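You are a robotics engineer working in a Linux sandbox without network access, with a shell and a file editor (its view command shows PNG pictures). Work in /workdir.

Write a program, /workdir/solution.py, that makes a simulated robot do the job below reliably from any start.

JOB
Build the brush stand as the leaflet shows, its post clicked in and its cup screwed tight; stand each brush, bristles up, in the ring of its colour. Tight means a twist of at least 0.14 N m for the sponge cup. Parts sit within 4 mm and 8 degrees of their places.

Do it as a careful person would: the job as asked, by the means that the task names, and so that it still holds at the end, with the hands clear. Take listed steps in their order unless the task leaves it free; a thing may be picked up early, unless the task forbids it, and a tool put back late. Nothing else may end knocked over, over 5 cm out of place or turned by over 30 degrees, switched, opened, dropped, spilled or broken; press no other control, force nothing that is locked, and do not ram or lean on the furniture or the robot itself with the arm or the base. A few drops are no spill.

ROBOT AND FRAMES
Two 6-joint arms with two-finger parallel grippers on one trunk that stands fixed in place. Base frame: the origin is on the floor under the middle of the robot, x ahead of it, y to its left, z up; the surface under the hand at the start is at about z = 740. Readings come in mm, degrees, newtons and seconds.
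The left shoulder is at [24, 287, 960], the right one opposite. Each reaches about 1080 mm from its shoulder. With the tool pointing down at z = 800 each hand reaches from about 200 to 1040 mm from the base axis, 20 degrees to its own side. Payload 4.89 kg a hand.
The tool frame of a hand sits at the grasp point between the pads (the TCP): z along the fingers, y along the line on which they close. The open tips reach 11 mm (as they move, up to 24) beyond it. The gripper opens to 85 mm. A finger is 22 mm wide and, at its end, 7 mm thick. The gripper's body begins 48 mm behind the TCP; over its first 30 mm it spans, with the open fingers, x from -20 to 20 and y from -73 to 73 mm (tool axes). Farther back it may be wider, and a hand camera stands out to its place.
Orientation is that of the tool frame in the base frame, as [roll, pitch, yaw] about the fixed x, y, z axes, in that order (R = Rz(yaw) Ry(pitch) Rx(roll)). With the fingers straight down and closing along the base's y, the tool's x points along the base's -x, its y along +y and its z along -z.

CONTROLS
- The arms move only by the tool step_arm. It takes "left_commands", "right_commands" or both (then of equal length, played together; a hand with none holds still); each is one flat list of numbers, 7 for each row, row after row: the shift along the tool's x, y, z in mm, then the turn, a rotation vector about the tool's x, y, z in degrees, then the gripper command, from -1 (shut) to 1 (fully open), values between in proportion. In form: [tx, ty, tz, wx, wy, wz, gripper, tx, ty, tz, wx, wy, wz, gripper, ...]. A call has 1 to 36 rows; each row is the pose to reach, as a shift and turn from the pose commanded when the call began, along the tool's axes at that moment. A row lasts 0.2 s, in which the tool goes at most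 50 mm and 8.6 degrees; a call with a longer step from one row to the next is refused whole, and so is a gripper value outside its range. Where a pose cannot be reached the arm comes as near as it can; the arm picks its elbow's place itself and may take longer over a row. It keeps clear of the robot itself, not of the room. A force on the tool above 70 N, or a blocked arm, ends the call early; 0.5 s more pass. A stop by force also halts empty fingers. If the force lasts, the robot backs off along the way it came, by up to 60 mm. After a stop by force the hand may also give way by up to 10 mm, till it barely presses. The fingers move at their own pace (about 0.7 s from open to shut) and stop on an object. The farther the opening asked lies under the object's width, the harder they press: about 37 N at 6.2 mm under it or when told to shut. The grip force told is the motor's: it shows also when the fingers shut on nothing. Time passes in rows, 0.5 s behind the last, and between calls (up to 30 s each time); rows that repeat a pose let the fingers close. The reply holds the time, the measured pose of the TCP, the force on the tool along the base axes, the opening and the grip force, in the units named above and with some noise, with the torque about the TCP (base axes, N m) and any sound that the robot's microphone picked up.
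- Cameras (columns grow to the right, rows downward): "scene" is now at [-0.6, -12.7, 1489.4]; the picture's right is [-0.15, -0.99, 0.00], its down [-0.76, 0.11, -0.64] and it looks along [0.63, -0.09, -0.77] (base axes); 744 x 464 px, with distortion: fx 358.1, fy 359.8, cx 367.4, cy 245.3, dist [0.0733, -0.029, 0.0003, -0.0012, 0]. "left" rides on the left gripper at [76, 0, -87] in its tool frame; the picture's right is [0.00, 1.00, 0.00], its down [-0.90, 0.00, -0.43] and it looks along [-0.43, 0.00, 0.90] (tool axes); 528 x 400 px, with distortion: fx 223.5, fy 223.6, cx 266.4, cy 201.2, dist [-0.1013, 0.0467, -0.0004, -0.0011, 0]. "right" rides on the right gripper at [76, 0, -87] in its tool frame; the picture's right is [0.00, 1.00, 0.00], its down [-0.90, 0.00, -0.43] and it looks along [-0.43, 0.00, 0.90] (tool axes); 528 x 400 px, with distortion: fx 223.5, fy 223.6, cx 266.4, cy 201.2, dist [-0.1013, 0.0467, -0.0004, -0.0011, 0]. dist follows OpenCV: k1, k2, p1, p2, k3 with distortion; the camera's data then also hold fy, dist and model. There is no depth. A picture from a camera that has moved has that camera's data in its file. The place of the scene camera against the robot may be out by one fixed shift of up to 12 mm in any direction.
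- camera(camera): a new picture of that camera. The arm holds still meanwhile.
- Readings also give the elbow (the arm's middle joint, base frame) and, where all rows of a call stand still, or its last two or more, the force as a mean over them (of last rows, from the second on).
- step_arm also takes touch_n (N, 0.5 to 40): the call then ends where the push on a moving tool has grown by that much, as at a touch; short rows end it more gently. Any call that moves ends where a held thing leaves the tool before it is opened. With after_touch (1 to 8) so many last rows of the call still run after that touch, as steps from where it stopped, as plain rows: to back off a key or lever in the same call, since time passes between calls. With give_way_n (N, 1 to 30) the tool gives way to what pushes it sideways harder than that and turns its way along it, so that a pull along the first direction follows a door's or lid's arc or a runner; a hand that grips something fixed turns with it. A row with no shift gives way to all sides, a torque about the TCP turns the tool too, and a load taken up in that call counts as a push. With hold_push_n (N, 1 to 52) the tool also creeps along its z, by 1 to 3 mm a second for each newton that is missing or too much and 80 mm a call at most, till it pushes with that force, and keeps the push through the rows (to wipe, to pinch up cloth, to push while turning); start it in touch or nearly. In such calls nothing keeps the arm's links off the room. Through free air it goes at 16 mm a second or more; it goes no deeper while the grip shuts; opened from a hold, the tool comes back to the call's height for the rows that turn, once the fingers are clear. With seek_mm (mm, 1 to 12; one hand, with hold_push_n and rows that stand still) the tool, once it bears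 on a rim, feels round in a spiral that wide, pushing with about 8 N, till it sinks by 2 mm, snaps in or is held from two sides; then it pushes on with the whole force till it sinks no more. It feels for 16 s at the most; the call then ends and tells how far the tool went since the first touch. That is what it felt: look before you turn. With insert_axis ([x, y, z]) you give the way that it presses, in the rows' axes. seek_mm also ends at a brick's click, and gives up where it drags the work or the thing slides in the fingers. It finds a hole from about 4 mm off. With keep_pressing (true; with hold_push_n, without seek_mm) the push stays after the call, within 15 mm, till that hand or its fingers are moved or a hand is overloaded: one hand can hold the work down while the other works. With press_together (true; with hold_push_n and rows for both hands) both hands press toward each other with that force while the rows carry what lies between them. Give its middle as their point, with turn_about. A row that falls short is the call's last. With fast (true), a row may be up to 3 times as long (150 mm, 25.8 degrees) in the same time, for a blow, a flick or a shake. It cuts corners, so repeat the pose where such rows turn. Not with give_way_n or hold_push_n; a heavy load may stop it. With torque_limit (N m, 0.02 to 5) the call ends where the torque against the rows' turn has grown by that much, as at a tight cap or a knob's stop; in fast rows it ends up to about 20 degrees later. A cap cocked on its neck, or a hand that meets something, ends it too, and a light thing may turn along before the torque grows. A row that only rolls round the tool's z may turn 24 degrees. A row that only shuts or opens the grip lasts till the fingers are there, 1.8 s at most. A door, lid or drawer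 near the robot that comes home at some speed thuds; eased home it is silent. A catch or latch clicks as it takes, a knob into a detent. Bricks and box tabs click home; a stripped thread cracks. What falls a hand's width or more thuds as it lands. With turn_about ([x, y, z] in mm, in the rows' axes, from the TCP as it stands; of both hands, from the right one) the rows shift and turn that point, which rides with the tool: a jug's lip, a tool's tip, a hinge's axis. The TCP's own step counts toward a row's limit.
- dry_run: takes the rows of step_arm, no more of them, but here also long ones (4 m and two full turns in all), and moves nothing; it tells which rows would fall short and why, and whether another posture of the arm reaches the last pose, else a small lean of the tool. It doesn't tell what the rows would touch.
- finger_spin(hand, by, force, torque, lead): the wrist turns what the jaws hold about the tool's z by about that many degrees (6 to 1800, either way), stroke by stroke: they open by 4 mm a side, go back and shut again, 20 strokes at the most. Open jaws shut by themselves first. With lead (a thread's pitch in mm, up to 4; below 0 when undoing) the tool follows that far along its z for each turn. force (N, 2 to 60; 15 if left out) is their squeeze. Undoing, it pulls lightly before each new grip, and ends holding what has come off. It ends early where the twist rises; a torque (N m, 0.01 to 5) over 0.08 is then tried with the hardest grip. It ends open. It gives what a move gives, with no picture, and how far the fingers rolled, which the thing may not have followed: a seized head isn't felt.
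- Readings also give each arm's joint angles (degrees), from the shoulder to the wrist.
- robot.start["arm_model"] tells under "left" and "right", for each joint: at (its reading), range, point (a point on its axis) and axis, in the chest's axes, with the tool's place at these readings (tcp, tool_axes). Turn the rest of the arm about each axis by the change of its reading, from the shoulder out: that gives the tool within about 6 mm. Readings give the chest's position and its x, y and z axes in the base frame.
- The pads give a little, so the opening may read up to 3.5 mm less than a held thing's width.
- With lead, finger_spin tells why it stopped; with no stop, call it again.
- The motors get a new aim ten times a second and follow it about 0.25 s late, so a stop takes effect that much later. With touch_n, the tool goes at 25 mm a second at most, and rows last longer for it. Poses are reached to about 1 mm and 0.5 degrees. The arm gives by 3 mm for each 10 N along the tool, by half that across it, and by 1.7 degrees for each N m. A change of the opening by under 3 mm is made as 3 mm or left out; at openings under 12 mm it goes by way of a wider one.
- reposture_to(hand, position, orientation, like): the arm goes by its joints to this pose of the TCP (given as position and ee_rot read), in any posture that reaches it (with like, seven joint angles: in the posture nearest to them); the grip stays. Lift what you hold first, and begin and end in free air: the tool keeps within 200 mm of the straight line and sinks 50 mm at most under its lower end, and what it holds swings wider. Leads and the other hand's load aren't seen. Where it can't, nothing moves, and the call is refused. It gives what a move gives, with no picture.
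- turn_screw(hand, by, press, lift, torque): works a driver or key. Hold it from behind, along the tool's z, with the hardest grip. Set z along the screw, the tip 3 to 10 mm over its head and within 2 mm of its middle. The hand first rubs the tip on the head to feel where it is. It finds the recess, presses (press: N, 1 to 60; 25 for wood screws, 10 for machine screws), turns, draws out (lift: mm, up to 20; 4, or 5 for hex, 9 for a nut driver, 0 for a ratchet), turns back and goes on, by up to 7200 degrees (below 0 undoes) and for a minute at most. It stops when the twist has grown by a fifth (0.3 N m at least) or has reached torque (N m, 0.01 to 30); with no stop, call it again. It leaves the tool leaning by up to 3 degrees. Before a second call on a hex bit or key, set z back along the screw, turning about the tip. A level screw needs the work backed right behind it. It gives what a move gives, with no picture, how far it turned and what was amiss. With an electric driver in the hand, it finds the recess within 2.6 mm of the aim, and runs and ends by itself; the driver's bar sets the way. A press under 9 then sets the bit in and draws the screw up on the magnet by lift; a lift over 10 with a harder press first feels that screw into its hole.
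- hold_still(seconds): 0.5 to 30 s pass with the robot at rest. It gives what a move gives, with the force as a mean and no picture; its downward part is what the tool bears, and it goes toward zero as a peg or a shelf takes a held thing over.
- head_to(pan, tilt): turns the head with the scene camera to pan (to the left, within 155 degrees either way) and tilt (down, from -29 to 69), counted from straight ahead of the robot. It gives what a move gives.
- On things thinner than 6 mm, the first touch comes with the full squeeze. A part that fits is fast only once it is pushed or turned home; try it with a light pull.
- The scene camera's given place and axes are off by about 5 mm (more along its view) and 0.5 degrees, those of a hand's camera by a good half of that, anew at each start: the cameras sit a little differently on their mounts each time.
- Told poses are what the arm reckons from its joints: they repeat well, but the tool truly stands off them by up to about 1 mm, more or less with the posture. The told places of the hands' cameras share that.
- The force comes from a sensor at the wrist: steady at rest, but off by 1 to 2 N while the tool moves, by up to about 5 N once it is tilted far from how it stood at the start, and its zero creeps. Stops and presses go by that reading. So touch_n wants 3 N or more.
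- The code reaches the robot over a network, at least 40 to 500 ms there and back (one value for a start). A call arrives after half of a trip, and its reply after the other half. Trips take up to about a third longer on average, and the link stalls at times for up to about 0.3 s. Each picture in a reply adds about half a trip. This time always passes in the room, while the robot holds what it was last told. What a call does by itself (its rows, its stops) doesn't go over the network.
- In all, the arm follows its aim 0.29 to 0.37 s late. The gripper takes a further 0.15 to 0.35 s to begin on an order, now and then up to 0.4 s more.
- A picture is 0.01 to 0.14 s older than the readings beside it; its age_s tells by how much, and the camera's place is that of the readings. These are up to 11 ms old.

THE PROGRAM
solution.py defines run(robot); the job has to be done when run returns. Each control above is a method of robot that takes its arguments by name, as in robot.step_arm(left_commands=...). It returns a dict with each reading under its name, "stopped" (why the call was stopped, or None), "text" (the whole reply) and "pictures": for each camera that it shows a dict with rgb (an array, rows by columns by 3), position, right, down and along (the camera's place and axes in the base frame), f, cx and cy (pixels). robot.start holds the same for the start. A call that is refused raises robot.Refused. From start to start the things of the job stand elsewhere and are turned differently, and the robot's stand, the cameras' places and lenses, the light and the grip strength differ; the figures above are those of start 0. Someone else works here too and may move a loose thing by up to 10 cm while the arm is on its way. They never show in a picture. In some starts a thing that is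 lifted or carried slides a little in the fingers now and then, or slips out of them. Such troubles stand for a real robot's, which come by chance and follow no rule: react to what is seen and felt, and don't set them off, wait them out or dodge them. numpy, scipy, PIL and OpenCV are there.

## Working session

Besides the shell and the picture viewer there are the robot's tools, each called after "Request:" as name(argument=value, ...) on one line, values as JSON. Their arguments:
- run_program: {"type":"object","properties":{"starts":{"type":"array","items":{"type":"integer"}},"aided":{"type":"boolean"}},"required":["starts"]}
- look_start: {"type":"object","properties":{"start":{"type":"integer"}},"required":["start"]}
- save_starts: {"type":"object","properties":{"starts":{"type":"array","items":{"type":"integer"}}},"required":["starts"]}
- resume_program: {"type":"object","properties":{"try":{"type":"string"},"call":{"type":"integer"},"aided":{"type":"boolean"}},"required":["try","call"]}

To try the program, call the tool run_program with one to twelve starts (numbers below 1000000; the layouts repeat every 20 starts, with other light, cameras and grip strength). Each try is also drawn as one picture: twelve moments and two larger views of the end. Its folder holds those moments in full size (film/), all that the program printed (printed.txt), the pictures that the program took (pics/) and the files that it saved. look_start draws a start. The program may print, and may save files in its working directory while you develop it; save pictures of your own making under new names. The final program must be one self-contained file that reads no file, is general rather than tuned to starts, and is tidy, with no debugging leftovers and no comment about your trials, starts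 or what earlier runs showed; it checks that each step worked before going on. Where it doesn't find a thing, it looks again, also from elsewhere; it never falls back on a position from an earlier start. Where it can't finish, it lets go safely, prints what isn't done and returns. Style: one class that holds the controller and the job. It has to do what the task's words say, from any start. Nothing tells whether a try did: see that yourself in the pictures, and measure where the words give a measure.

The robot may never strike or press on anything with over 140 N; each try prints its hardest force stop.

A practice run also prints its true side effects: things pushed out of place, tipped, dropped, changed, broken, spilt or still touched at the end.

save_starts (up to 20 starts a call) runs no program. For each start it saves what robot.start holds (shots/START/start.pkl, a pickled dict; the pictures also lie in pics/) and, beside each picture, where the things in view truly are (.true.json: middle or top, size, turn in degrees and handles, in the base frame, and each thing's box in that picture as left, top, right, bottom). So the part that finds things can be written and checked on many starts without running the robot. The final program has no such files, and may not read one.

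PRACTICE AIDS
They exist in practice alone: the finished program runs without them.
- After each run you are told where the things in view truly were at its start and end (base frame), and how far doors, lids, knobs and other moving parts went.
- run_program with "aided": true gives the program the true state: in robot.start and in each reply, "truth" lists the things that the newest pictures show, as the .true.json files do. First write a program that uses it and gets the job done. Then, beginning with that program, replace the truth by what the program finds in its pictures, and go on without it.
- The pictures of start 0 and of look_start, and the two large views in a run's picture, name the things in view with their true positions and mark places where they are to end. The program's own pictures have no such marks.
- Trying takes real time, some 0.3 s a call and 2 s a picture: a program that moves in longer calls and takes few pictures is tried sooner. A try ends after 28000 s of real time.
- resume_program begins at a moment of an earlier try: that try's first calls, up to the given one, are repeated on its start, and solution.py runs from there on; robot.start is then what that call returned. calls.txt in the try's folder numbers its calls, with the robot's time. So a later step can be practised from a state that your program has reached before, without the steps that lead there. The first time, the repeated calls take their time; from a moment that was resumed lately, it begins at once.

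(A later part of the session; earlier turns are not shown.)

```bash
cd /workdir && cat src/b_see.py
```

```text
# ------------------------------------------------------------------ seeing

def project(view, points):
    local = (np.asarray(points, float) - view.frame[:3, 3]) @ view.frame[:3, :3]
    depth = np.maximum(local[..., 2], 5.0)
    x, y = local[..., 0] / depth, local[..., 1] / depth
    k1, k2, p1, p2 = view.dist[:4]
    square = np.minimum(x * x + y * y, 2.5)
    scale = 1 + square * (k1 + k2 * square + 2 * (p1 * y + p2 * x) / np.maximum(square, 1e-9))
    bent = np.stack([x * scale + p2 * square, y * scale + p1 * square], -1)
    return (bent * view.focal + view.centre).astype(np.float32)


def sample(image, pixels):
    """Values at a 2-D array of pixel places; zero outside the picture."""
    return cv2.remap(image, pixels.astype(np.float32), None, cv2.INTER_LINEAR)


def ground(middle, reach, step, height):
    """A level grid of points round a place."""
    x, y = np.meshgrid(np.arange(-reach[0], reach[0], step) + middle[0],
                       np.arange(-reach[1], reach[1], step) + middle[1], indexing="ij")
    return np.stack([x, y, np.full_like(x, height)], -1)


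def without(view, bodies):
    """The view with what lies behind some convex bodies marked as unseen."""
    hidden = np.zeros(view.seen.shape, np.uint8)
    for points in bodies:
        if carry(inverse(view.frame), points)[:, 2].min() > 5:
            hull = cv2.convexHull(np.clip(project(view, points), -3000, 3000))
            cv2.fillConvexPoly(hidden, hull.round().astype(np.int32), 1)
    seen = view.seen * (1 - cv2.dilate(hidden, np.ones((3, 3), np.uint8)))
    return SimpleNamespace(**{**vars(view), "seen": seen, "sums": {}})


def make_view(picture, mount_error=np.zeros(6), hands=()):
    """A picture with its camera; `hands` are (pose, opening) pairs that hide the scene."""
    left, _, right = np.linalg.svd(np.array([picture[k] for k in ("right", "down", "along")]).T)
    view = SimpleNamespace(
        frame=nudged(pose(picture["position"], left @ right), mount_error),
        focal=np.array([picture["f"], picture.get("fy", picture["f"])]),
        centre=np.array([picture["cx"], picture["cy"]]), dist=picture.get("dist", np.zeros(5)),
        rgb=cv2.GaussianBlur(picture["rgb"].astype(np.float32), (0, 0), 0.6),
        seen=np.ones(picture["rgb"].shape[:2], np.float32), maps={})
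    table = sample(view.rgb, project(view, ground((560, 0), (260, 650), 8.0, TABLE))).reshape(-1, 3)
    pale = table[(table.min(1) > 0.74 * table.max(1)) & (table.min(1) > 70)]
    if len(pale) < 30:
        pale = view.rgb[::4, ::4].reshape(-1, 3)
    view.white = np.median(pale[pale.sum(1) >= np.percentile(pale.sum(1), 55)], 0)
    level = np.log((view.rgb + 4) / (view.white + 4))
    warm, yellow = level[..., 0] - level[..., 1], level[..., 1] - level[..., 2]
    view.hue, view.chroma = np.degrees(np.arctan2(yellow, warm)), np.hypot(warm, yellow)
    view.light = level.mean(2)
    return without(view, [carry(tool, [(x, y, z) for y, z in outline for x in (-half, half)])
                          for tool, opening in hands for outline, half in gripper_parts(opening)])


def colour_map(view, colour):
    """How much each pixel has of a colour, from 0 to 1."""
    def above(value, limit, blur):
        return np.clip(0.5 + (value - limit) / blur, 0, 1)

    if colour not in view.maps:
        if colour == "hollow":
            around = cv2.morphologyEx(view.light, cv2.MORPH_CLOSE, np.ones((35, 35), np.uint8))
            share = above(around - view.light, 0.2, 0.2)
        elif colour.startswith("thin "):
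            around = cv2.medianBlur(view.rgb.astype(np.uint8), 31)
            unlike = np.linalg.norm(np.log((view.rgb + 12) / (around + 12.0)), axis=2)
            share = colour_map(view, colour[5:]) * above(unlike, 0.2, 0.3)
        elif colour == "laden wood":
            share = np.max([colour_map(view, one) for one in ("wood", "black", "gold")], 0)
        else:
            hue, spread, dull, vivid, dark, bright = COLOURS[colour]
            share = (above(view.chroma, dull, 0.5 * abs(dull) if dull < 0.25 else 0.12)
                     * above(vivid, view.chroma, 0.12)
                     * above(view.light, dark, 0.3) * above(bright, view.light, 0.3))
            if spread < 180:
                share = share * above(spread, abs(wrap(view.hue - hue)), 10)
        view.maps[colour] = share.astype(np.float32)
    return view.maps[colour]


def covered(view, colour, points):
    """The amount of a colour and the visible area within the outline of some points."""
    if colour not in view.sums:
        both = np.dstack([colour_map(view, colour) * view.seen, view.seen])
        view.sums[colour] = np.cumsum(both, 1) - both / 2
    hull = cv2.convexHull(project(view, points))[:, 0]
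    hull = np.roll(hull, -hull[:, 1].argmin(), 0)
    last = hull[:, 1].argmax()
    down, up = hull[:last + 1], np.vstack([hull[:1], hull[:last - 1:-1]])
    step = (hull[last, 1] - hull[0, 1]) / 24
    rows = hull[0, 1] + step * (np.arange(24) + 0.5)
    ends = np.empty((2, 24, 2), np.float32)
    ends[0, :, 0] = np.interp(rows, down[:, 1], down[:, 0])
    ends[1, :, 0] = np.interp(rows, up[:, 1], up[:, 0])
    ends[..., 0] = np.clip(ends[..., 0], 0, view.seen.shape[1] - 1)
    ends[..., 1] = rows
    sums = sample(view.sums[colour], ends)
    return abs((sums[0] - sums[1]).sum(0)) * step


def likeness(views, name, frame):
    """How well a thing at a pose explains the pictures: near 1 if well, near 0 if not."""
    total = weights = 0.0
    for one in SHAPES[name].pieces:
        points, halo = carry(frame, one.points), carry(frame, one.halo)
        inside, band = np.zeros(2), np.zeros(2)
        for view in views:
            if (points[0] - view.frame[:3, 3]) @ view.frame[:3, 2] > 20:
                within = covered(view, one.colour, points)
                inside += within
                band += covered(view, one.colour, halo) - within
        weight = one.weight * inside[1] / (inside[1] + 15)
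        total += weight * (inside[0] / (inside[1] + 15) - band[0] / (abs(band[1]) + 5))
        weights += weight
    return total / max(weights, 0.5)


def find_edges(view, pixels, normals, reach, colour=None):
    """The strongest step along each normal, and whether it is a clear one."""
    offsets = np.arange(-reach - 1, reach + 1.01, 0.25)
    lines = pixels[:, None] + offsets[:, None] * normals[:, None]
    shades = sample(view.rgb, lines)
    steps = np.linalg.norm(shades[:, 8:] - shades[:, :-8], axis=2)
    merit, offsets = steps / (steps.max(1, keepdims=True) + 10), offsets[4:-4]
    if colour:
        share = sample(colour_map(view, colour), lines)
        merit = merit + 1.5 * (share[:, :-8] - share[:, 8:])
    best = (merit - 0.3 * (offsets / reach) ** 2).argmax(1)
    near = steps * (abs(offsets - offsets[best][:, None]) < 1.3)
    peak = np.clip(near - 0.7 * near.max(1, keepdims=True), 0, None) + 1e-9
    found = (peak * offsets).sum(1) / peak.sum(1)
    clear = (near.max(1) > 14) & (sample(view.seen, lines[:, ::2]).min(1) > 0.5)
    return pixels + found[:, None] * normals, clear


def outline(view, body, frame):
    """Points along the outline of a convex body (own frame), and its normals in the picture."""
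    pixels = project(view, carry(frame, body))
    order = cv2.convexHull(pixels, returnPoints=False)[:, 0]
    order = np.append(order, order[0])
    sides = np.diff(pixels[order], axis=0)
    walked = np.append(0, np.cumsum(np.linalg.norm(sides, axis=1) + 1e-6))
    stops = np.linspace(0, walked[-1], int(np.clip(walked[-1] / 4, 8, 70)), endpoint=False)
    side = np.searchsorted(walked, stops, "right") - 1
    points = np.column_stack([np.interp(stops, walked, c) for c in body[order].T])
    return points, sides[side, ::-1] * (1, -1) / np.diff(walked)[side, None]


def outline_edges(view, name, frame, reach):
    """Points of a thing's outline with the edges seen next to them."""
    matches = []
    for one in SHAPES[name].pieces:
        points, normals = outline(view, one.points, frame)
        pixels = project(view, carry(frame, points))
        edges, clear = find_edges(view, pixels, normals, reach, one.colour)
        matches.append((points[clear], normals[clear], edges[clear]))
    return [np.vstack(column) for column in zip(*matches)]


def edge_share(view, name, frame, within=1.7):
    """How much of a thing's visible outline is seen as an edge; this holds in shadow too."""
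    bodies, found, visible = SHAPES[name].outlines, 0.0, 5.0
    for body in bodies:
        points, normals = outline(view, body, frame)
        pixels = project(view, carry(frame, points))
        edges, clear = find_edges(view, pixels, normals, 5)
        seen = sample(view.seen, pixels[None])[0]
        for other in bodies:
            if other is not body:
                hull = cv2.convexHull(project(view, carry(frame, other)))
                seen *= [cv2.pointPolygonTest(hull, at, True) < -0.5 for at in pixels.tolist()]
        off = np.linalg.norm(edges - pixels, axis=1)
        found += np.sum(seen * clear * np.where(off < within, 1, -0.4))
        visible += seen.sum()
    return found / visible


def evidence(views, name, frame):
    """How well colours and edges together bear out a thing at a pose."""
    edges = np.mean([edge_share(view, name, frame, 1.1) for view in views])
    return likeness(views, name, frame) + edges


def refine(views, name, place, spread, reaches=(4, 2.5, 2)):
    """Fits place(values) to the edges seen; `spread` says how far each value may stray.

    Blur makes outlines look wider or narrower, so their growth is fitted along."""
    spread = np.append(spread, 0.5)
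    values = np.zeros(len(spread))
    for reach in reaches:
        matches = [outline_edges(view, name, place(values[:-1]), reach) for view in views]

        def misfit(trial):
            frame = place(trial[:-1])
            off = np.concatenate([((project(view, carry(frame, points)) - edges) * normals).sum(1)
                                  for view, (points, normals, edges) in zip(views, matches)])
            off, scale = off + trial[-1], 0.25 * reach
            robust = np.sign(off) * np.sqrt(np.log1p((off / scale) ** 2)) * scale
            return np.append(robust, trial / spread)

        steps = 0.03 * np.eye(len(values))
        values = least_squares(misfit, values, max_nfev=12, jac=lambda at: np.column_stack(
            [(misfit(at + step) - misfit(at - step)) / 0.06 for step in steps])).x
    return place(values[:-1])


def climb(views, name, place, steps):
    """Searches round place(0) for the pose with the best likeness."""
    start = np.vstack([np.zeros(len(steps)), np.diag(steps)])
    best = minimize(lambda values: -likeness(views, name, place(values)), start[0],
                    method="Nelder-Mead",
                    options={"initial_simplex": start, "xatol": 0.3, "fatol": 0.004, "maxfev": 130})
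    return -best.fun, place(best.x)


def level_moves(name, frame):
    """place(x, y, yaw, z, roll, pitch): a thing moved in the base frame, about its middle."""
    middle = carry(frame, middle_of(name))

    def place(values):
        x, y, yaw, z, roll, pitch = np.append(values, np.zeros(6 - len(values)))
        return nudged(pose(middle), np.array([x, y, z, roll, pitch, yaw])) @ shifted(frame, -middle)
    return place


def grip_moves(name, tool, held):
    """place(along, pitch, across, spin): a held thing moved between the pads."""
    grip = tool @ held @ pose(SHAPES[name].grip * Z)
    hinge = held[1, :3]

    def place(values):
        along, pitch, across, spin = np.append(values, np.zeros(4 - len(values)))
        slid = pose(across * np.cross(hinge, Z) + along * Z, turn(hinge, pitch) @ turn(Z, spin))
        return grip @ slid @ pose(-SHAPES[name].grip * Z)
    return place


def near_side(view, frame, radius, heights):
    """A narrow band of points up the side of a long thing that faces the camera (own frame)."""
    towards = (inverse(frame) @ view.frame)[:3, 3] * (1, 1, 0)
    towards /= np.linalg.norm(towards)
    line = radius * towards + np.linspace(-2, 2, 9)[:, None] * np.cross(Z, towards)
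    return line + np.asarray(heights, float)[:, None, None] * Z


def shades(view, frame, radius, heights):
    """The colours along such a band, as logarithms."""
    points = carry(frame, near_side(view, frame, radius, heights))
    return np.log(sample(view.rgb, project(view, points)).mean(1) + 12)


def rise_of_marks(view, name, frame, before):
    """How far a held ferrule, or the post's stud, has shifted since `before`, a view and pose."""
    heights = np.arange(-26, 26.1, 0.25)
    radius = 4.5 if name == "post" else SHAPES[name].width / 2
    marks = [np.linalg.norm(np.gradient(shades(*seen, radius, 116 + heights), axis=0), axis=1)
             for seen in ((view, frame), before)]
    now, then = (np.sqrt(one) - np.sqrt(one).mean() for one in marks)
    match = np.correlate(now, then, "same")
    return heights[np.where(abs(heights + 4) < 14, match, -np.inf).argmax()]


def swing_of_tip(view, name, place):
    """How far a long thing at place(0) has swung about the pads, from where its end is seen."""
    frame, heights = place(0), np.arange(-20, 20.1, 0.25)
    radius = 3.5 if name == "post" else 0.3 * SHAPES[name].width
    colours = shades(view, frame, radius, heights)
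    colours -= 0.6 * colours.mean(1, keepdims=True)
    steps = np.linalg.norm(colours[12:] - colours[:-12], axis=1)
    last = np.flatnonzero(steps >= min(0.11, steps.max()))[-1]
    end = heights[6:-6][np.where(np.arange(len(steps)) > last - 12, steps, 0).argmax()]
    tip, seen = near_side(view, frame, radius, [0, end])[:, 4]
    rows = project(view, [carry(frame, tip), carry(place(1), tip), carry(frame, seen)])[:, 1]
    return np.clip((rows[2] - rows[0]) / (rows[1] - rows[0]), -12, 12)


def fit_held(view, name, place, before):
    """Two poses of a held thing: one slid only along its axis, and one that has swung too."""
    if SHAPES[name].length > 100:
        along = rise_of_marks(view, name, place([0]), before)
        swung = place([along, swing_of_tip(view, name, lambda by: place([along, by]))])
    else:
        along = max(np.arange(-20, 8.1, 0.5), key=lambda by: evidence([view], name, place([by])))
        swung = refine([view], name, lambda values: place(values + (along, 0, 0, 0)),
                       (3, 4, 1.5, 0.3), (7, 4, 2.5, 2))
    return place([along]), swung


def resting(name, spot, floor, yaw=0.0, tilt=0.0):
    """The pose of a thing whose middle is over a spot and that touches the floor."""
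    axes = turn(Z, yaw) @ turn(Y, tilt)
    lowest = (SHAPES[name].points @ axes[2]).min() if tilt else POST_SLOT * (name == "post")
    return pose(np.append(spot[:2] - (axes @ middle_of(name))[:2], floor - lowest), axes)


def levelled(frame):
    """The same pose of a round or lying thing, with its y axis level."""
    return pointing(frame[:3, 3], frame[:3, 2])


def yaws_of(name, tilt):
    return range(0, (360 if tilt else SHAPES[name].alike) - 5, 12)


def fit_resting(views, name, spot, floor, tilt=0.0):
    """The likeness and pose of a thing that rests near a spot, standing or lying."""
    yaws = yaws_of(name, tilt)
    turns = len(yaws) > 1
    for _ in range(1 + turns):
        frame = max((resting(name, spot, floor, yaw, tilt) for yaw in yaws),
                    key=lambda trial: likeness(views, name, trial))
        score, frame = climb(views, name, level_moves(name, frame), (5, 5, 6)[:2 + turns])
        spot = carry(frame, middle_of(name))
    return score, frame


def fit_closely(views, name, spot, floor):
    """The evidence and pose of a loose thing near a spot, out of all the ways it may rest."""
    shape, fits = SHAPES[name], []
    for tilt, yaw in product(shape.tilts, range(0, 360, 45)):
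        frame = resting(name, spot, floor, yaw, tilt)
        fits.append(climb(views, name, level_moves(name, frame), (4, 4, 15)))
    frames = [refine(views, name, level_moves(name, frame), (5, 5, 8))
              for _, frame in sorted(fits, key=lambda fit: -fit[0])[:4]]
    frame = fit_resting(views, name, spot, floor)[1]
    frames.append(refine(views, name, level_moves(name, frame), (5, 5, 3)))
    score, frame = max(((evidence(views, name, frame) - 0.08 * lies(frame), frame)
                        for frame in frames), key=lambda fit: fit[0])
    if lies(frame):
        frame = levelled(refine(views, name, level_moves(name, frame), (5, 5, 8, 1, 5, 5)))
    return score, frame


def share_at(views, colour, grid):
    """The share of a colour at some points, over all the views that show them."""
    pixels = [project(view, grid) for view in views]
    seen = sum(sample(view.seen, at) for view, at in zip(views, pixels))
    share = sum(sample(colour_map(view, colour) * view.seen, at) for view, at in zip(views, pixels))
    return (share / (seen + 0.3)).astype(np.float32)


def patches(views, name, tilt, height, middle, reach):
    """Spots where the pictures, seen from above, agree on a thing's colour and outline."""
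    main = SHAPES[name].pieces[0]
    width = np.ptp(main.points, axis=0)[:2].min()
    step, merit = max(2.0, width / 35), 0.0
    grid = ground(middle, reach, step, height)
    share = share_at(views, main.colour, grid)
    for yaw in yaws_of(name, tilt):
        corners = carry(resting(name, np.zeros(2), 0, yaw, tilt), main.points)[:, 1::-1] / step
        half = int(abs(corners).max()) + 7
        inside = np.zeros((2 * half + 1,) * 2, np.float32)
        cv2.fillConvexPoly(inside, cv2.convexHull((corners + half).round().astype(np.int32)), 1)
        band = cv2.dilate(inside, cv2.getStructuringElement(cv2.MORPH_ELLIPSE, (11, 11))) - inside
        merit = np.maximum(merit, cv2.filter2D(share, -1, inside / inside.sum() - band / band.sum(),
                                               borderType=cv2.BORDER_CONSTANT))
    window = np.ones((2 * int(max(width, 30) / step / 2) + 1,) * 2, np.uint8)
    peaks = np.argwhere((merit == cv2.dilate(merit, window)) & (merit > max(0.12, merit.max() / 3)))
    return [grid[i, j] for i, j in sorted(peaks, key=lambda at: -merit[at[0], at[1]])[:4]]


def rods(views, name, middle, reach):
    """Poses, at any slant, in which the pictures agree on thin strips of a brush's colours."""
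    step, pieces = 4.0, SHAPES[name].pieces
    grid = np.stack([ground(middle, reach, step, TABLE + z) for z in np.arange(0, 200, step)], 2)
    size = np.array(grid.shape[:3])
    shares = [share_at(views, "thin " + one.colour, grid.reshape(size[0], -1, 3)).reshape(size)
              for one in pieces]
    seeds = []
    for share in shares[:2]:
        share = gaussian_filter(share, 0.8)
        peaks = np.argwhere(share == maximum_filter(share, 3))
        seeds += list(peaks[np.argsort(-share[tuple(peaks.T)])[:60]])
    rise = np.linspace(-0.999, 0.999, 900)
    angle = 2.4 * np.arange(len(rise))
    axes = np.column_stack([np.sqrt(1 - rise ** 2) * np.cos(angle),
                            np.sqrt(1 - rise ** 2) * np.sin(angle), rise])
    tips = np.array(seeds)[:, None, None] - np.arange(8, 130, 12)[:, None, None] * axes / step
    merit = 0.0
    for one, share, count in zip(pieces, shares, (8, 4, 3)):
        for height in np.linspace(one.points[0, 2], one.points[-1, 2], count + 2)[1:-1]:
            at = np.clip(np.rint(tips + height * axes / step).astype(int), 0, size - 1)
            merit = merit + share[at[..., 0], at[..., 1], at[..., 2]]
    tips = grid[0, 0, 0] + step * tips
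    ends = tips + SHAPES[name].length * axes
    merit[np.minimum(tips[..., 2], ends[..., 2]) < TABLE - 6] = 0
    frames = []
    for _ in range(6):
        best = np.unravel_index(merit.argmax(), merit.shape)
        frames.append(pointing(tips[best], axes[best[2]]))
        merit[np.linalg.norm(tips - tips[best], axis=3) + np.linalg.norm(ends - ends[best], axis=3) < 40] = 0
    return frames


def fit_rod(views, name, frame):
    """The evidence and pose of a brush that is near a pose, at any slant."""
    def moves(near):
        return lambda values: nudged(near, np.append(values, 0), middle_of(name))

    frame = climb(views, name, moves(frame), (3, 3, 6, 3, 3))[1]
    frame = refine(views, name, moves(frame), (4, 4, 4, 4, 4))
    return evidence(views, name, frame), levelled(frame)


def mount_error(picture):
    """How a hand camera sits on its mount, from the open gripper's outline in its picture.

    Also gives the share of that outline which was found in place."""
    view = make_view(picture)
    grey = view.rgb.mean(2)
    along = np.linspace(0, 1, 8)[:, None, None]
    points = (GRIPPER_EDGES[:, 0] * (1 - along) + GRIPPER_EDGES[:, 1] * along).reshape(-1, 3)
    runs = np.tile(GRIPPER_EDGES[:, 1] - GRIPPER_EDGES[:, 0], (len(along), 1))
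    points, runs = np.vstack([points, points * (1, -1, 1)]), np.vstack([runs, runs * (-1, 1, -1)])

    def pixels(error, shift=0.0):
        view.frame = nudged(CAMERA_MOUNT, error)
        return project(view, points + shift)

    error = np.zeros(6)
    normals = (pixels(error, 0.05 * runs) - pixels(error))[:, ::-1] * (1, -1)
    normals /= np.linalg.norm(normals, axis=1, keepdims=True)
    shifts = np.mgrid[-7:7.1:0.7, -7:7.1:0.7, -12:12.1:1].reshape(3, -1).T
    trials = pixels(error, -(shifts @ CAMERA_MOUNT[:3, :3].T)[:, None])
    contrast = sample(grey, trials + 2 * normals) - sample(grey, trials - 2 * normals)
    error[:3] = shifts[np.clip(contrast, -20, 60).sum(1).argmax()]
    view.maps["dark"] = np.clip(1 - grey / view.white.mean(), 0, 1)
    for reach in (3, 2, 2):
        edges, clear = find_edges(view, pixels(error), normals, reach, "dark")

        def misfit(trial):
            off = ((pixels(trial) - edges) * normals).sum(1) * clear
            return np.append(off / 0.3, trial / (4, 4, 8, 0.35, 0.35, 0.35))

        error = least_squares(misfit, error, loss="cauchy", jac=lambda at: np.column_stack(
            [(misfit(at + step) - misfit(at - step)) / 0.04 for step in 0.02 * np.eye(6)])).x
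    return error, np.mean(clear & (abs(misfit(error)[:-6]) < 1.5))
```

```bash
cd /workdir && sed -n 1,440p src/c_class.py
```

```text
# ------------------------------------------------------------------- robot

class BrushStand:
    """The controller and the job. A step that fails raises RuntimeError."""

    def __init__(self, robot):
        self.robot = robot
        self.state = dict(robot.start)
        self.aims = {hand: self.tool(hand) for hand in HANDS}
        self.openings = dict.fromkeys(HANDS, OPEN)
        self.mounts = {camera: np.zeros(6) for camera in HANDS + ("scene",)}
        self.poses = {"table": pose(TABLE * Z)}
        self.held = dict.fromkeys(HANDS)
        self.done = []
        self.clues = {}
        self.screwed = 0.0
        self.post_popped = False

    # Moving

    def call(self, control, **arguments):
        try:
            reply = getattr(self.robot, control)(**arguments)
        except self.robot.Refused as refusal:
            raise RuntimeError(f"{control} was refused: {refusal}") from refusal
        self.state.update(reply)
        if "pop" in str(reply.get("heard")) and "post" in self.done:
            self.post_popped = True
        return reply

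    def tool(self, hand):
        axes = Rotation.from_euler("xyz", self.state[hand + "_ee_rot"], degrees=True).as_matrix()
        return pose(self.state[hand + "_position"], axes)

    def wrist(self, hand):
        """About how far the wrist is turned; this tells its two limits apart."""
        return SIDE[hand] * self.state[hand + "_joint angles"][-1] / 2

    def commands(self, hand, poses):
        rows, last = [], np.zeros(3)
        for frame in poses:
            step = inverse(self.aims[hand]) @ frame
            swing = Rotation.from_matrix(step[:3, :3]).as_rotvec(degrees=True)
            if np.linalg.norm(swing - last) > 180:
                swing *= 1 - 360 / np.linalg.norm(swing)
            rows += [*step[:3, 3], *swing, 2 * self.openings[hand] / OPEN - 1]
            last = swing
        return {hand + "_commands": [float(value) for value in rows]}

    def play(self, hand, poses, **options):
        """Runs one call of rows and keeps track of the commanded pose."""
        reply = self.call("step_arm", **self.commands(hand, poses), **options)
        tool = self.tool(hand)
        on_aim = gap(tool, poses[-1]) < 0.9 and angle_between(tool, poses[-1]) < 0.6
        self.aims[hand] = poses[-1] if on_aim else tool
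        if self.held[hand] and not self.still_holds(hand):
            raise RuntimeError(f"the {self.held[hand].name} left the fingers")
        return reply

    def move(self, hand, target, step=45.0, **options):
        """Moves in a straight line; tells whether the hand came through without a stop."""
        poses = straight_path(hand, self.aims[hand], target, step, 7.4, self.wrist(hand)) + [target]
        while poses:
            far = [angle_between(self.aims[hand], frame) > 90 for frame in poses[:36]]
            count = (far + [True]).index(True)
            stopped = self.play(hand, poses[:count], **options)["stopped"]
            if stopped or gap(self.tool(hand), poses[count - 1]) > 10:
                return False
            poses = poses[count:]
        return True

    def go(self, hand, target, step=45.0):
        """Moves through free air."""
        if gap(self.aims[hand], target) > 1 or angle_between(self.aims[hand], target) > 0.5:
            if not self.move(hand, target, step):
                raise RuntimeError(f"the {hand} hand was held up")

    def shift(self, hand, by, step=5.0, **options):
        return self.move(hand, shifted(self.aims[hand], by), step, **options)

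    def load(self, hand):
        """The upward force on a hand at rest."""
        return self.call("hold_still", seconds=0.5)[hand + "_contact_force"][2]

    def unload(self, hand):
        """Moves up or down until the hand neither presses nor pulls."""
        for _ in range(4):
            force = self.load(hand)
            if abs(force + 0.5) < 2:
                return
            self.shift(hand, 0.35 * (force + 0.5) * Z)

    def corners(self, hand, stops):
        """A way up, across over some poses and down, as high as the things below require."""
        held, lowest = self.held[hand], max(stop[2, 3] for stop in stops)
        opening = min(OPEN, max(self.openings[hand], self.state[hand + "_opening"]))
        for height in np.arange(lowest, max(lowest + 1, 1150), 20):
            corners = [raised(stop, height) for stop in stops]
            tools = path_through(hand, corners, 20, 10, self.wrist(hand))
            balls = [arm_balls(hand, tool, opening) for tool in tools]
            if held:
                skin = carry(held.frame, SHAPES[held.name].skin)
                balls += [np.pad(carry(tool, skin), ((0, 0), (0, 1))) for tool in tools]
            if room_for(np.vstack(balls), self.poses).min() > 17:
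                break
        return corners + stops[-1:]

    def route(self, hand, target, *beyond):
        """The corners of a way to a pose that the arm can follow, and go on from; else None.

        Where the hand can't swing round as it leans, it is set upright for the way across."""
        start = self.aims[hand]
        for stops in ([start, target], [start, upright(start), upright(target), target]):
            corners = self.corners(hand, stops)
            poses = path_through(hand, [start, *corners, *beyond], 150, 25, self.wrist(hand))
            rows = self.commands(hand, poses[::-(1 + len(poses) // 37)][::-1])
            if "fall short" not in self.call("dry_run", **rows)["text"]:
                return corners
        return None

    def travel(self, hand, target):
        for corner in self.route(hand, target) or self.corners(hand, [self.aims[hand], target]):
            self.go(hand, corner)

    def grip(self, hand, opening):
        self.openings[hand] = min(opening, OPEN)
        self.play(hand, [self.aims[hand]] * 2)

    def still_holds(self, hand):
        if self.held[hand].name == "egg":
            return self.state[hand + "_grasp_force"] > 2
        return self.state[hand + "_opening"] > 3

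    def feel(self, hand, reach):
        """Feels round for a hole with the held thing, then takes the push off again."""
        aim = self.aims[hand]
        self.play(hand, [aim] * 3, hold_push_n=8, seek_mm=reach,
                  insert_axis=[float(value) for value in -aim[2, :3]])
        self.unload(hand)

    def park(self, hand):
        """Takes a hand to its own side, from where it looks at the stand."""
        spot = self.poses["foot"][:3, 3] + PARKING[hand]
        target = pose(spot, tool_axes(-SIDE[hand] * 85, 25))
        if gap(self.tool(hand), target) > 30:
            self.travel(hand, target)

    # Looking

    def view(self, camera, picture):
        hands = [(self.tool(hand), self.state[hand + "_opening"]) for hand in HANDS]
        return make_view(picture, self.mounts[camera], hands)

    def look(self, camera):
        return self.view(camera, self.call("camera", camera=camera)["pictures"][camera])

    def look_from(self, hand, targets):
        """Views from those of some poses that the hand can reach."""
        views = []
        for target in targets:
            if crowding(hand, [target], OPEN, self.poses) < 0.02 and self.route(hand, target):
                self.travel(hand, target)
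                views.append(self.look(hand))
        return views

    def look_round(self, hand, name, frame):
        """Yields close views of a thing, first from the sides on which most of it shows."""
        centre, sides, used = carry(frame, middle_of(name)), [], set()
        near = 260 if name in BRUSHES else 215
        stances = ((near, 28), (near, 15), (near + 30, 40), (near + 85, 15))
        for (distance, lean), yaw in product(stances, (-60, 0, 60, -30, 30, -90, 90, -120, 120)):
            target = facing(centre, distance, yaw, lean)
            cost = 0.004 * len(sides) - exposure(name, frame, target, self.poses)
            sides.append((cost, yaw, target))
        for _, yaw, target in sorted(sides, key=lambda side: side[0]):
            for view in self.look_from(hand, [] if yaw in used else [target]):
                used.add(yaw)
                yield view

    def free_of(self, views, names):
        """The views with what these things and the held ones hide marked as unseen."""
        things = [(name, self.poses[name]) for name in names]
        things += [(held.name, self.tool(hand) @ held.frame)
                   for hand, held in self.held.items() if held]
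        bodies = [carry(frame, one.points) for name, frame in things for one in SHAPES[name].pieces]
        return [without(view, bodies) for view in views]

    def calibrate(self, hand):
        """Finds how the hand's camera sits, with the pale table behind the open fingers."""
        picture, best = self.robot.start["pictures"][hand], 0.0
        for shift in ((-80, 80 * SIDE[hand], 30), (-60, 80 * SIDE[hand], 0), None):
            error, share = mount_error(picture)
            if share > best:
                self.mounts[hand], best = error, share
            if best > 0.7 or not shift:
                return
            self.shift(hand, shift, 45)
            picture = self.call("camera", camera=hand)["pictures"][hand]

    def floor(self, spot):
        """The height of what a thing would rest on at a spot."""
        height = TABLE
        for name in ("board", "block", "foot") + ("disc",) * ("disc" in self.done):
            if name in self.poses:
                frame = self.poses[name]
                if distance_to(name, frame, [(spot[0], spot[1], frame[2, 3] + 3)])[0] < 6:
                    height = frame[2, 3] + SHAPES[name].pieces[0].points[:, 2].max()
        return height

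    def shown(self, name, frame):
        """What can be seen of a thing at a pose: of a brush in a ring, only its top."""
        on_foot = distance_to("foot", self.poses["foot"], frame[None, :3, 3])[0] < 10
        return name + " top" if name in BRUSHES and on_foot and tilt_of(frame) < 45 else name

    def sightings(self, views, name, middle, reach):
        """Where a thing may be: (score, name, pose) for each patch of its colour."""
        shape, found = SHAPES[name], []
        loose = name in ORDER
        if name in BRUSHES:
            found = [fit_rod(views, self.shown(name, frame), frame)
                     for frame in rods(views, name, middle, reach)]
        else:
            for tilt in (0,) + shape.tilts:
                height = TABLE + ((16 if tilt else 26) if loose else shape.length / 2)
                found += [fit_resting(views, name, spot, self.floor(spot) if loose else TABLE, tilt)
                          for spot in patches(views, name, tilt, height, middle, reach)]
        return [(score, name, frame) for score, frame in sorted(found, key=lambda one: -one[0])
                if score > 0.3 and self.unclaimed(name, frame)]

    def unclaimed(self, name, frame):
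        """Whether no other loose thing is known to be where this one would be."""
        centre = [carry(frame, middle_of(name))]
        return all(distance_to(other, self.poses[other], centre) > 3
                   for other in ORDER if other in self.poses and name in ORDER)

    def clutter(self, name):
        """The things in known places that could be taken for this one."""
        return [other for other in self.done + self.in_block()
                if other != name and (name in PARTS or other != "disc")]

    def search(self, views, names, middle, reach):
        """Finds things in pictures, each at a place of its own; gives those not found."""
        missing = list(names)
        found = [one for name in names for one in self.sightings(views, name, middle, reach)]
        for _, name, frame in sorted(found, key=lambda one: -one[0]):
            if name in missing and self.unclaimed(name, frame):
                missing.remove(name)
                self.poses[name] = frame
        return missing

    def sweep(self, hand, spot):
        """Views from above, all round a spot."""
        self.openings[hand] = OPEN
        corners = ((-130, -110), (0, -110), (0, 110), (-130, 110))
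        return self.look_from(hand, [pose((spot[0] + x, spot[1] + y, 990), tool_axes(0))
                                     for x, y in corners])

    def study(self, hand, name):
        """Looks at a loose thing from close by; False if it isn't near where it was seen."""
        self.openings[hand] = OPEN
        views = list(islice(self.look_round(hand, name, self.poses[name]), 3))
        centre = carry(self.poses.pop(name), middle_of(name))
        return bool(views) and self.pin_down(name, self.free_of(views, self.clutter(name)), centre)

    def pin_down(self, name, views, centre):
        """Finds a loose thing exactly in close views of a spot; tells whether it is there."""
        found = self.sightings(views, name, centre, (max(70, SHAPES[name].length),) * 2)
        score, _, frame = found[0] if found else (0, name, pose(centre - middle_of(name)))
        centre = carry(frame, middle_of(name))
        if name in PARTS:
            score, frame = fit_closely(views, name, centre, self.floor(centre))
        else:
            flat = resting(name, centre, self.floor(centre), yaw_of(frame), *SHAPES[name].tilts)
            frame = flat if gap(flat, frame) < 5 and angle_between(flat, frame) < 4 else frame
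        if score < 0.6 or not self.unclaimed(name, frame):
            return False
        if name == "post" and not lies(frame):
            frame = pose(frame[:3, 3], self.poses["board"][:3, :3])
            frame = refine(views, name, level_moves(name, frame), (5, 5))
        self.poses[name] = frame
        return True

    def find(self, hand, name):
        """Looks for a loose thing round where it was last known to be, and then farther out."""
        self.poses.pop(name, None)
        middle = self.clues.get(name, self.poses["block" if name in BRUSHES else "board"])[:2, 3]
        for shift in ((0, 0), (-150, -200), (-150, 200), (150, -200), (150, 200)):
            views = self.free_of(self.sweep(hand, middle + shift), self.clutter(name))
            found = self.sightings(views, name, middle + shift, (300, 280)) if views else []
            for _, _, self.poses[name] in found[:3]:
                if self.study(hand, name):
                    return True
        return False

    def measure(self, name, views, riders=()):
        """Fits a resting thing anew and moves along the things that stand in it.

        False if the last of the views doesn't show it there."""
        frame = self.poses[name]
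        turns = name in ("foot", "disc") or lies(frame)
        score, near = climb(views[-1:], name, level_moves(name, frame), (3, 3, 3)[:2 + turns])
        if score < SHAPES[name].seen:
            if edge_share(views[-1], name, frame) < 0.35:
                return False
        elif gap(near, frame) > 5:
            frame, views = near, views[-1:]
        frame = refine(views, name, level_moves(name, frame), (5, 5, 5)[:2 + turns])
        self.settle(name, frame, riders)
        return True

    def in_block(self):
        """The brushes that stand in the block's holes."""
        return [name for name in BRUSHES if name in self.poses and tilt_of(self.poses[name]) < 8
                and distance_to("block", self.poses["block"], carry(self.poses[name], [10 * Z])) < -8]

    def confirm(self, name, views):
        """Measures a thing that the hand is coming to. A brush is too thin to tell its distance."""
        if name not in BRUSHES:
            return self.measure(name, views)
        view, frame = views[-1], self.poses[name]
        across, shown = view.frame[:3, 0], self.shown(name, frame)
        score, near = climb([view], shown, lambda by: shifted(frame, by * across), (2,))
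        if score > SHAPES[shown].seen and gap(near, frame) < 4:
            self.poses[name] = near
            return True
        return max(edge_share(view, shown, shifted(frame, by * across)) for by in (-1, 0, 1)) > 0.33

    def locate(self, name, views, riders=()):
        """Finds a large thing exactly, near where it was, and moves along what stands in it."""
        before = self.poses[name]
        middle = carry(before, middle_of(name))
        spots = patches(views, name, 0, middle[2], middle, (220, 220)) if views else []
        score, frame = max((fit_resting(views, name, spot, before[2, 3]) for spot in spots),
                           key=lambda fit: fit[0], default=(0, None))
        if score < SHAPES[name].seen:
            raise RuntimeError(f"the {name} was not found")
        self.settle(name, refine(views, name, level_moves(name, frame), (5, 5, 5)), riders)

    def settle(self, name, frame, riders):
        for rider in riders:
            self.poses[rider] = frame @ inverse(self.poses[name]) @ self.poses[rider]
        self.poses[name] = frame

    def overview(self):
        """Finds the foot, the board and the block roughly, with the head's camera."""
        view = self.view("scene", self.robot.start["pictures"]["scene"])
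        for pan in (0, 20, -20, None):
            if not self.search([view], ["foot"], (580, 0), (300, 600)):
                if not self.search([view], ["board", "block"], self.poses["foot"][:2, 3], (230, 450)):
                    return
            if pan is None:
                raise RuntimeError("the foot, the board or the block is not in view")
            for hand in HANDS:
                self.go(hand, pose((450, SIDE[hand] * 560, 1080), tool_axes(0)))
            self.call("head_to", pan=pan, tilt=50)
            view = self.look("scene")

    def stand(self):
        """The part by which the stand is measured, and its other parts so far."""
        name = "disc" if "disc" in self.done else "foot"
        return name, [other for other in ["foot"] + self.done if other != name]

    def find_stand(self, hand):
        name, riders = self.stand()
        top = carry(self.poses[name], 22 * Z)
        views = self.look_from(hand, [facing(top, 290, SIDE[hand] * yaw, 10) for yaw in (-40, 20)])
        self.locate(name, self.free_of(views, []), riders)

    def follow_stand(self, view):
        """Measures where the stand is now; False if it isn't about where it was."""
        name, riders = self.stand()
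        return self.measure(name, self.free_of([view], set(riders) - {"foot"}), riders)

    def find_brushes(self, hand, names):
        """Finds the block, and which of these brushes stands in which of its holes."""
        top, known = carry(self.poses["block"], 60 * Z), self.in_block()
        views = self.look_from(hand, [facing(top, 300, yaw, 25) for yaw in (-20, 35, 80)])
        self.locate("block", views, known)
        holes = [pose(hole) for hole in carry(self.poses["block"], BLOCK_HOLES)]
        scores = np.zeros((len(names), len(holes)))
        for (row, name), (column, hole) in product(enumerate(names), enumerate(holes)):
            as_before = name in known and gap(self.poses[name], hole) < 15
            scores[row, column] = likeness(views, name, hole) + 0.2 * as_before
        for row, column in zip(*linear_sum_assignment(-scores)):
            if scores[row, column] > 0.12:
                self.poses[names[row]] = holes[column]

    def find_parts(self, hand):
        """Finds the board, and the loose parts on it and round it."""
        middle = self.poses["board"][:3, 3]
        views = self.sweep(hand, middle)
        self.locate("board", views)
        names = [name for name in PARTS if name not in self.done]
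        for name in names:
            self.poses.pop(name, None)
        if "disc" in names:
            names.remove("disc")
            self.search(views, ["disc"], middle, (300, 280))
        self.search(self.free_of(views, {"disc", *self.done} & set(self.poses)), names, middle,
                    (300, 280))

    def survey(self):
        for hand in HANDS:
            self.calibrate(hand)
        self.overview()
        self.poses["leaflet"] = pose(self.poses["foot"][:3, 3] + 160 * X, turn(Y, 35))
        self.park("left")
        self.find_brushes("right", list(BRUSHES))
        self.park("right")
        self.find_stand("left")
        self.poses["leaflet"] = self.poses["foot"] @ pose(168 * X, turn(Y, 35))
        self.find_parts("left")

    def check_stand(self, hand, view):
        """Measures the stand under a held thing. The disc hides it from that hand's camera,
        and the other hand's tells only if it has moved a good way."""
        hidden, before = self.held[hand].name == "disc", dict(self.poses)
        if not self.follow_stand(self.look(OTHER[hand]) if hidden else view):
            raise RuntimeError("the stand is not where it was")
        if hidden and gap(before["foot"], self.poses["foot"]) < 6:
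            self.poses = before

    def check_grip(self, hand, view, in_doubt):
        """Measures how the held thing sits between the fingers; a small slide counts if in doubt."""
        held, tool = self.held[hand], self.tool(hand)
        slid, swung = fit_held(view, held.name, grip_moves(held.name, tool, held.frame),
                               (held.last_view, held.origin))
        if in_doubt or gap(slid, swung) > 7:
            held.frame = inverse(tool) @ swung
        elif gap(slid, tool @ held.frame) > 2.5:
            held.frame = inverse(tool) @ slid

    def unseen(self, hand, names, view):
        """Those things that are not seen in their places, in a view or else from round about."""
        def shows(one, name):
            shown = self.shown(name, self.seat(name))
            return likeness([one], shown, self.seat(name)) > SHAPES[shown].seen

        views, missing = [view], []
```

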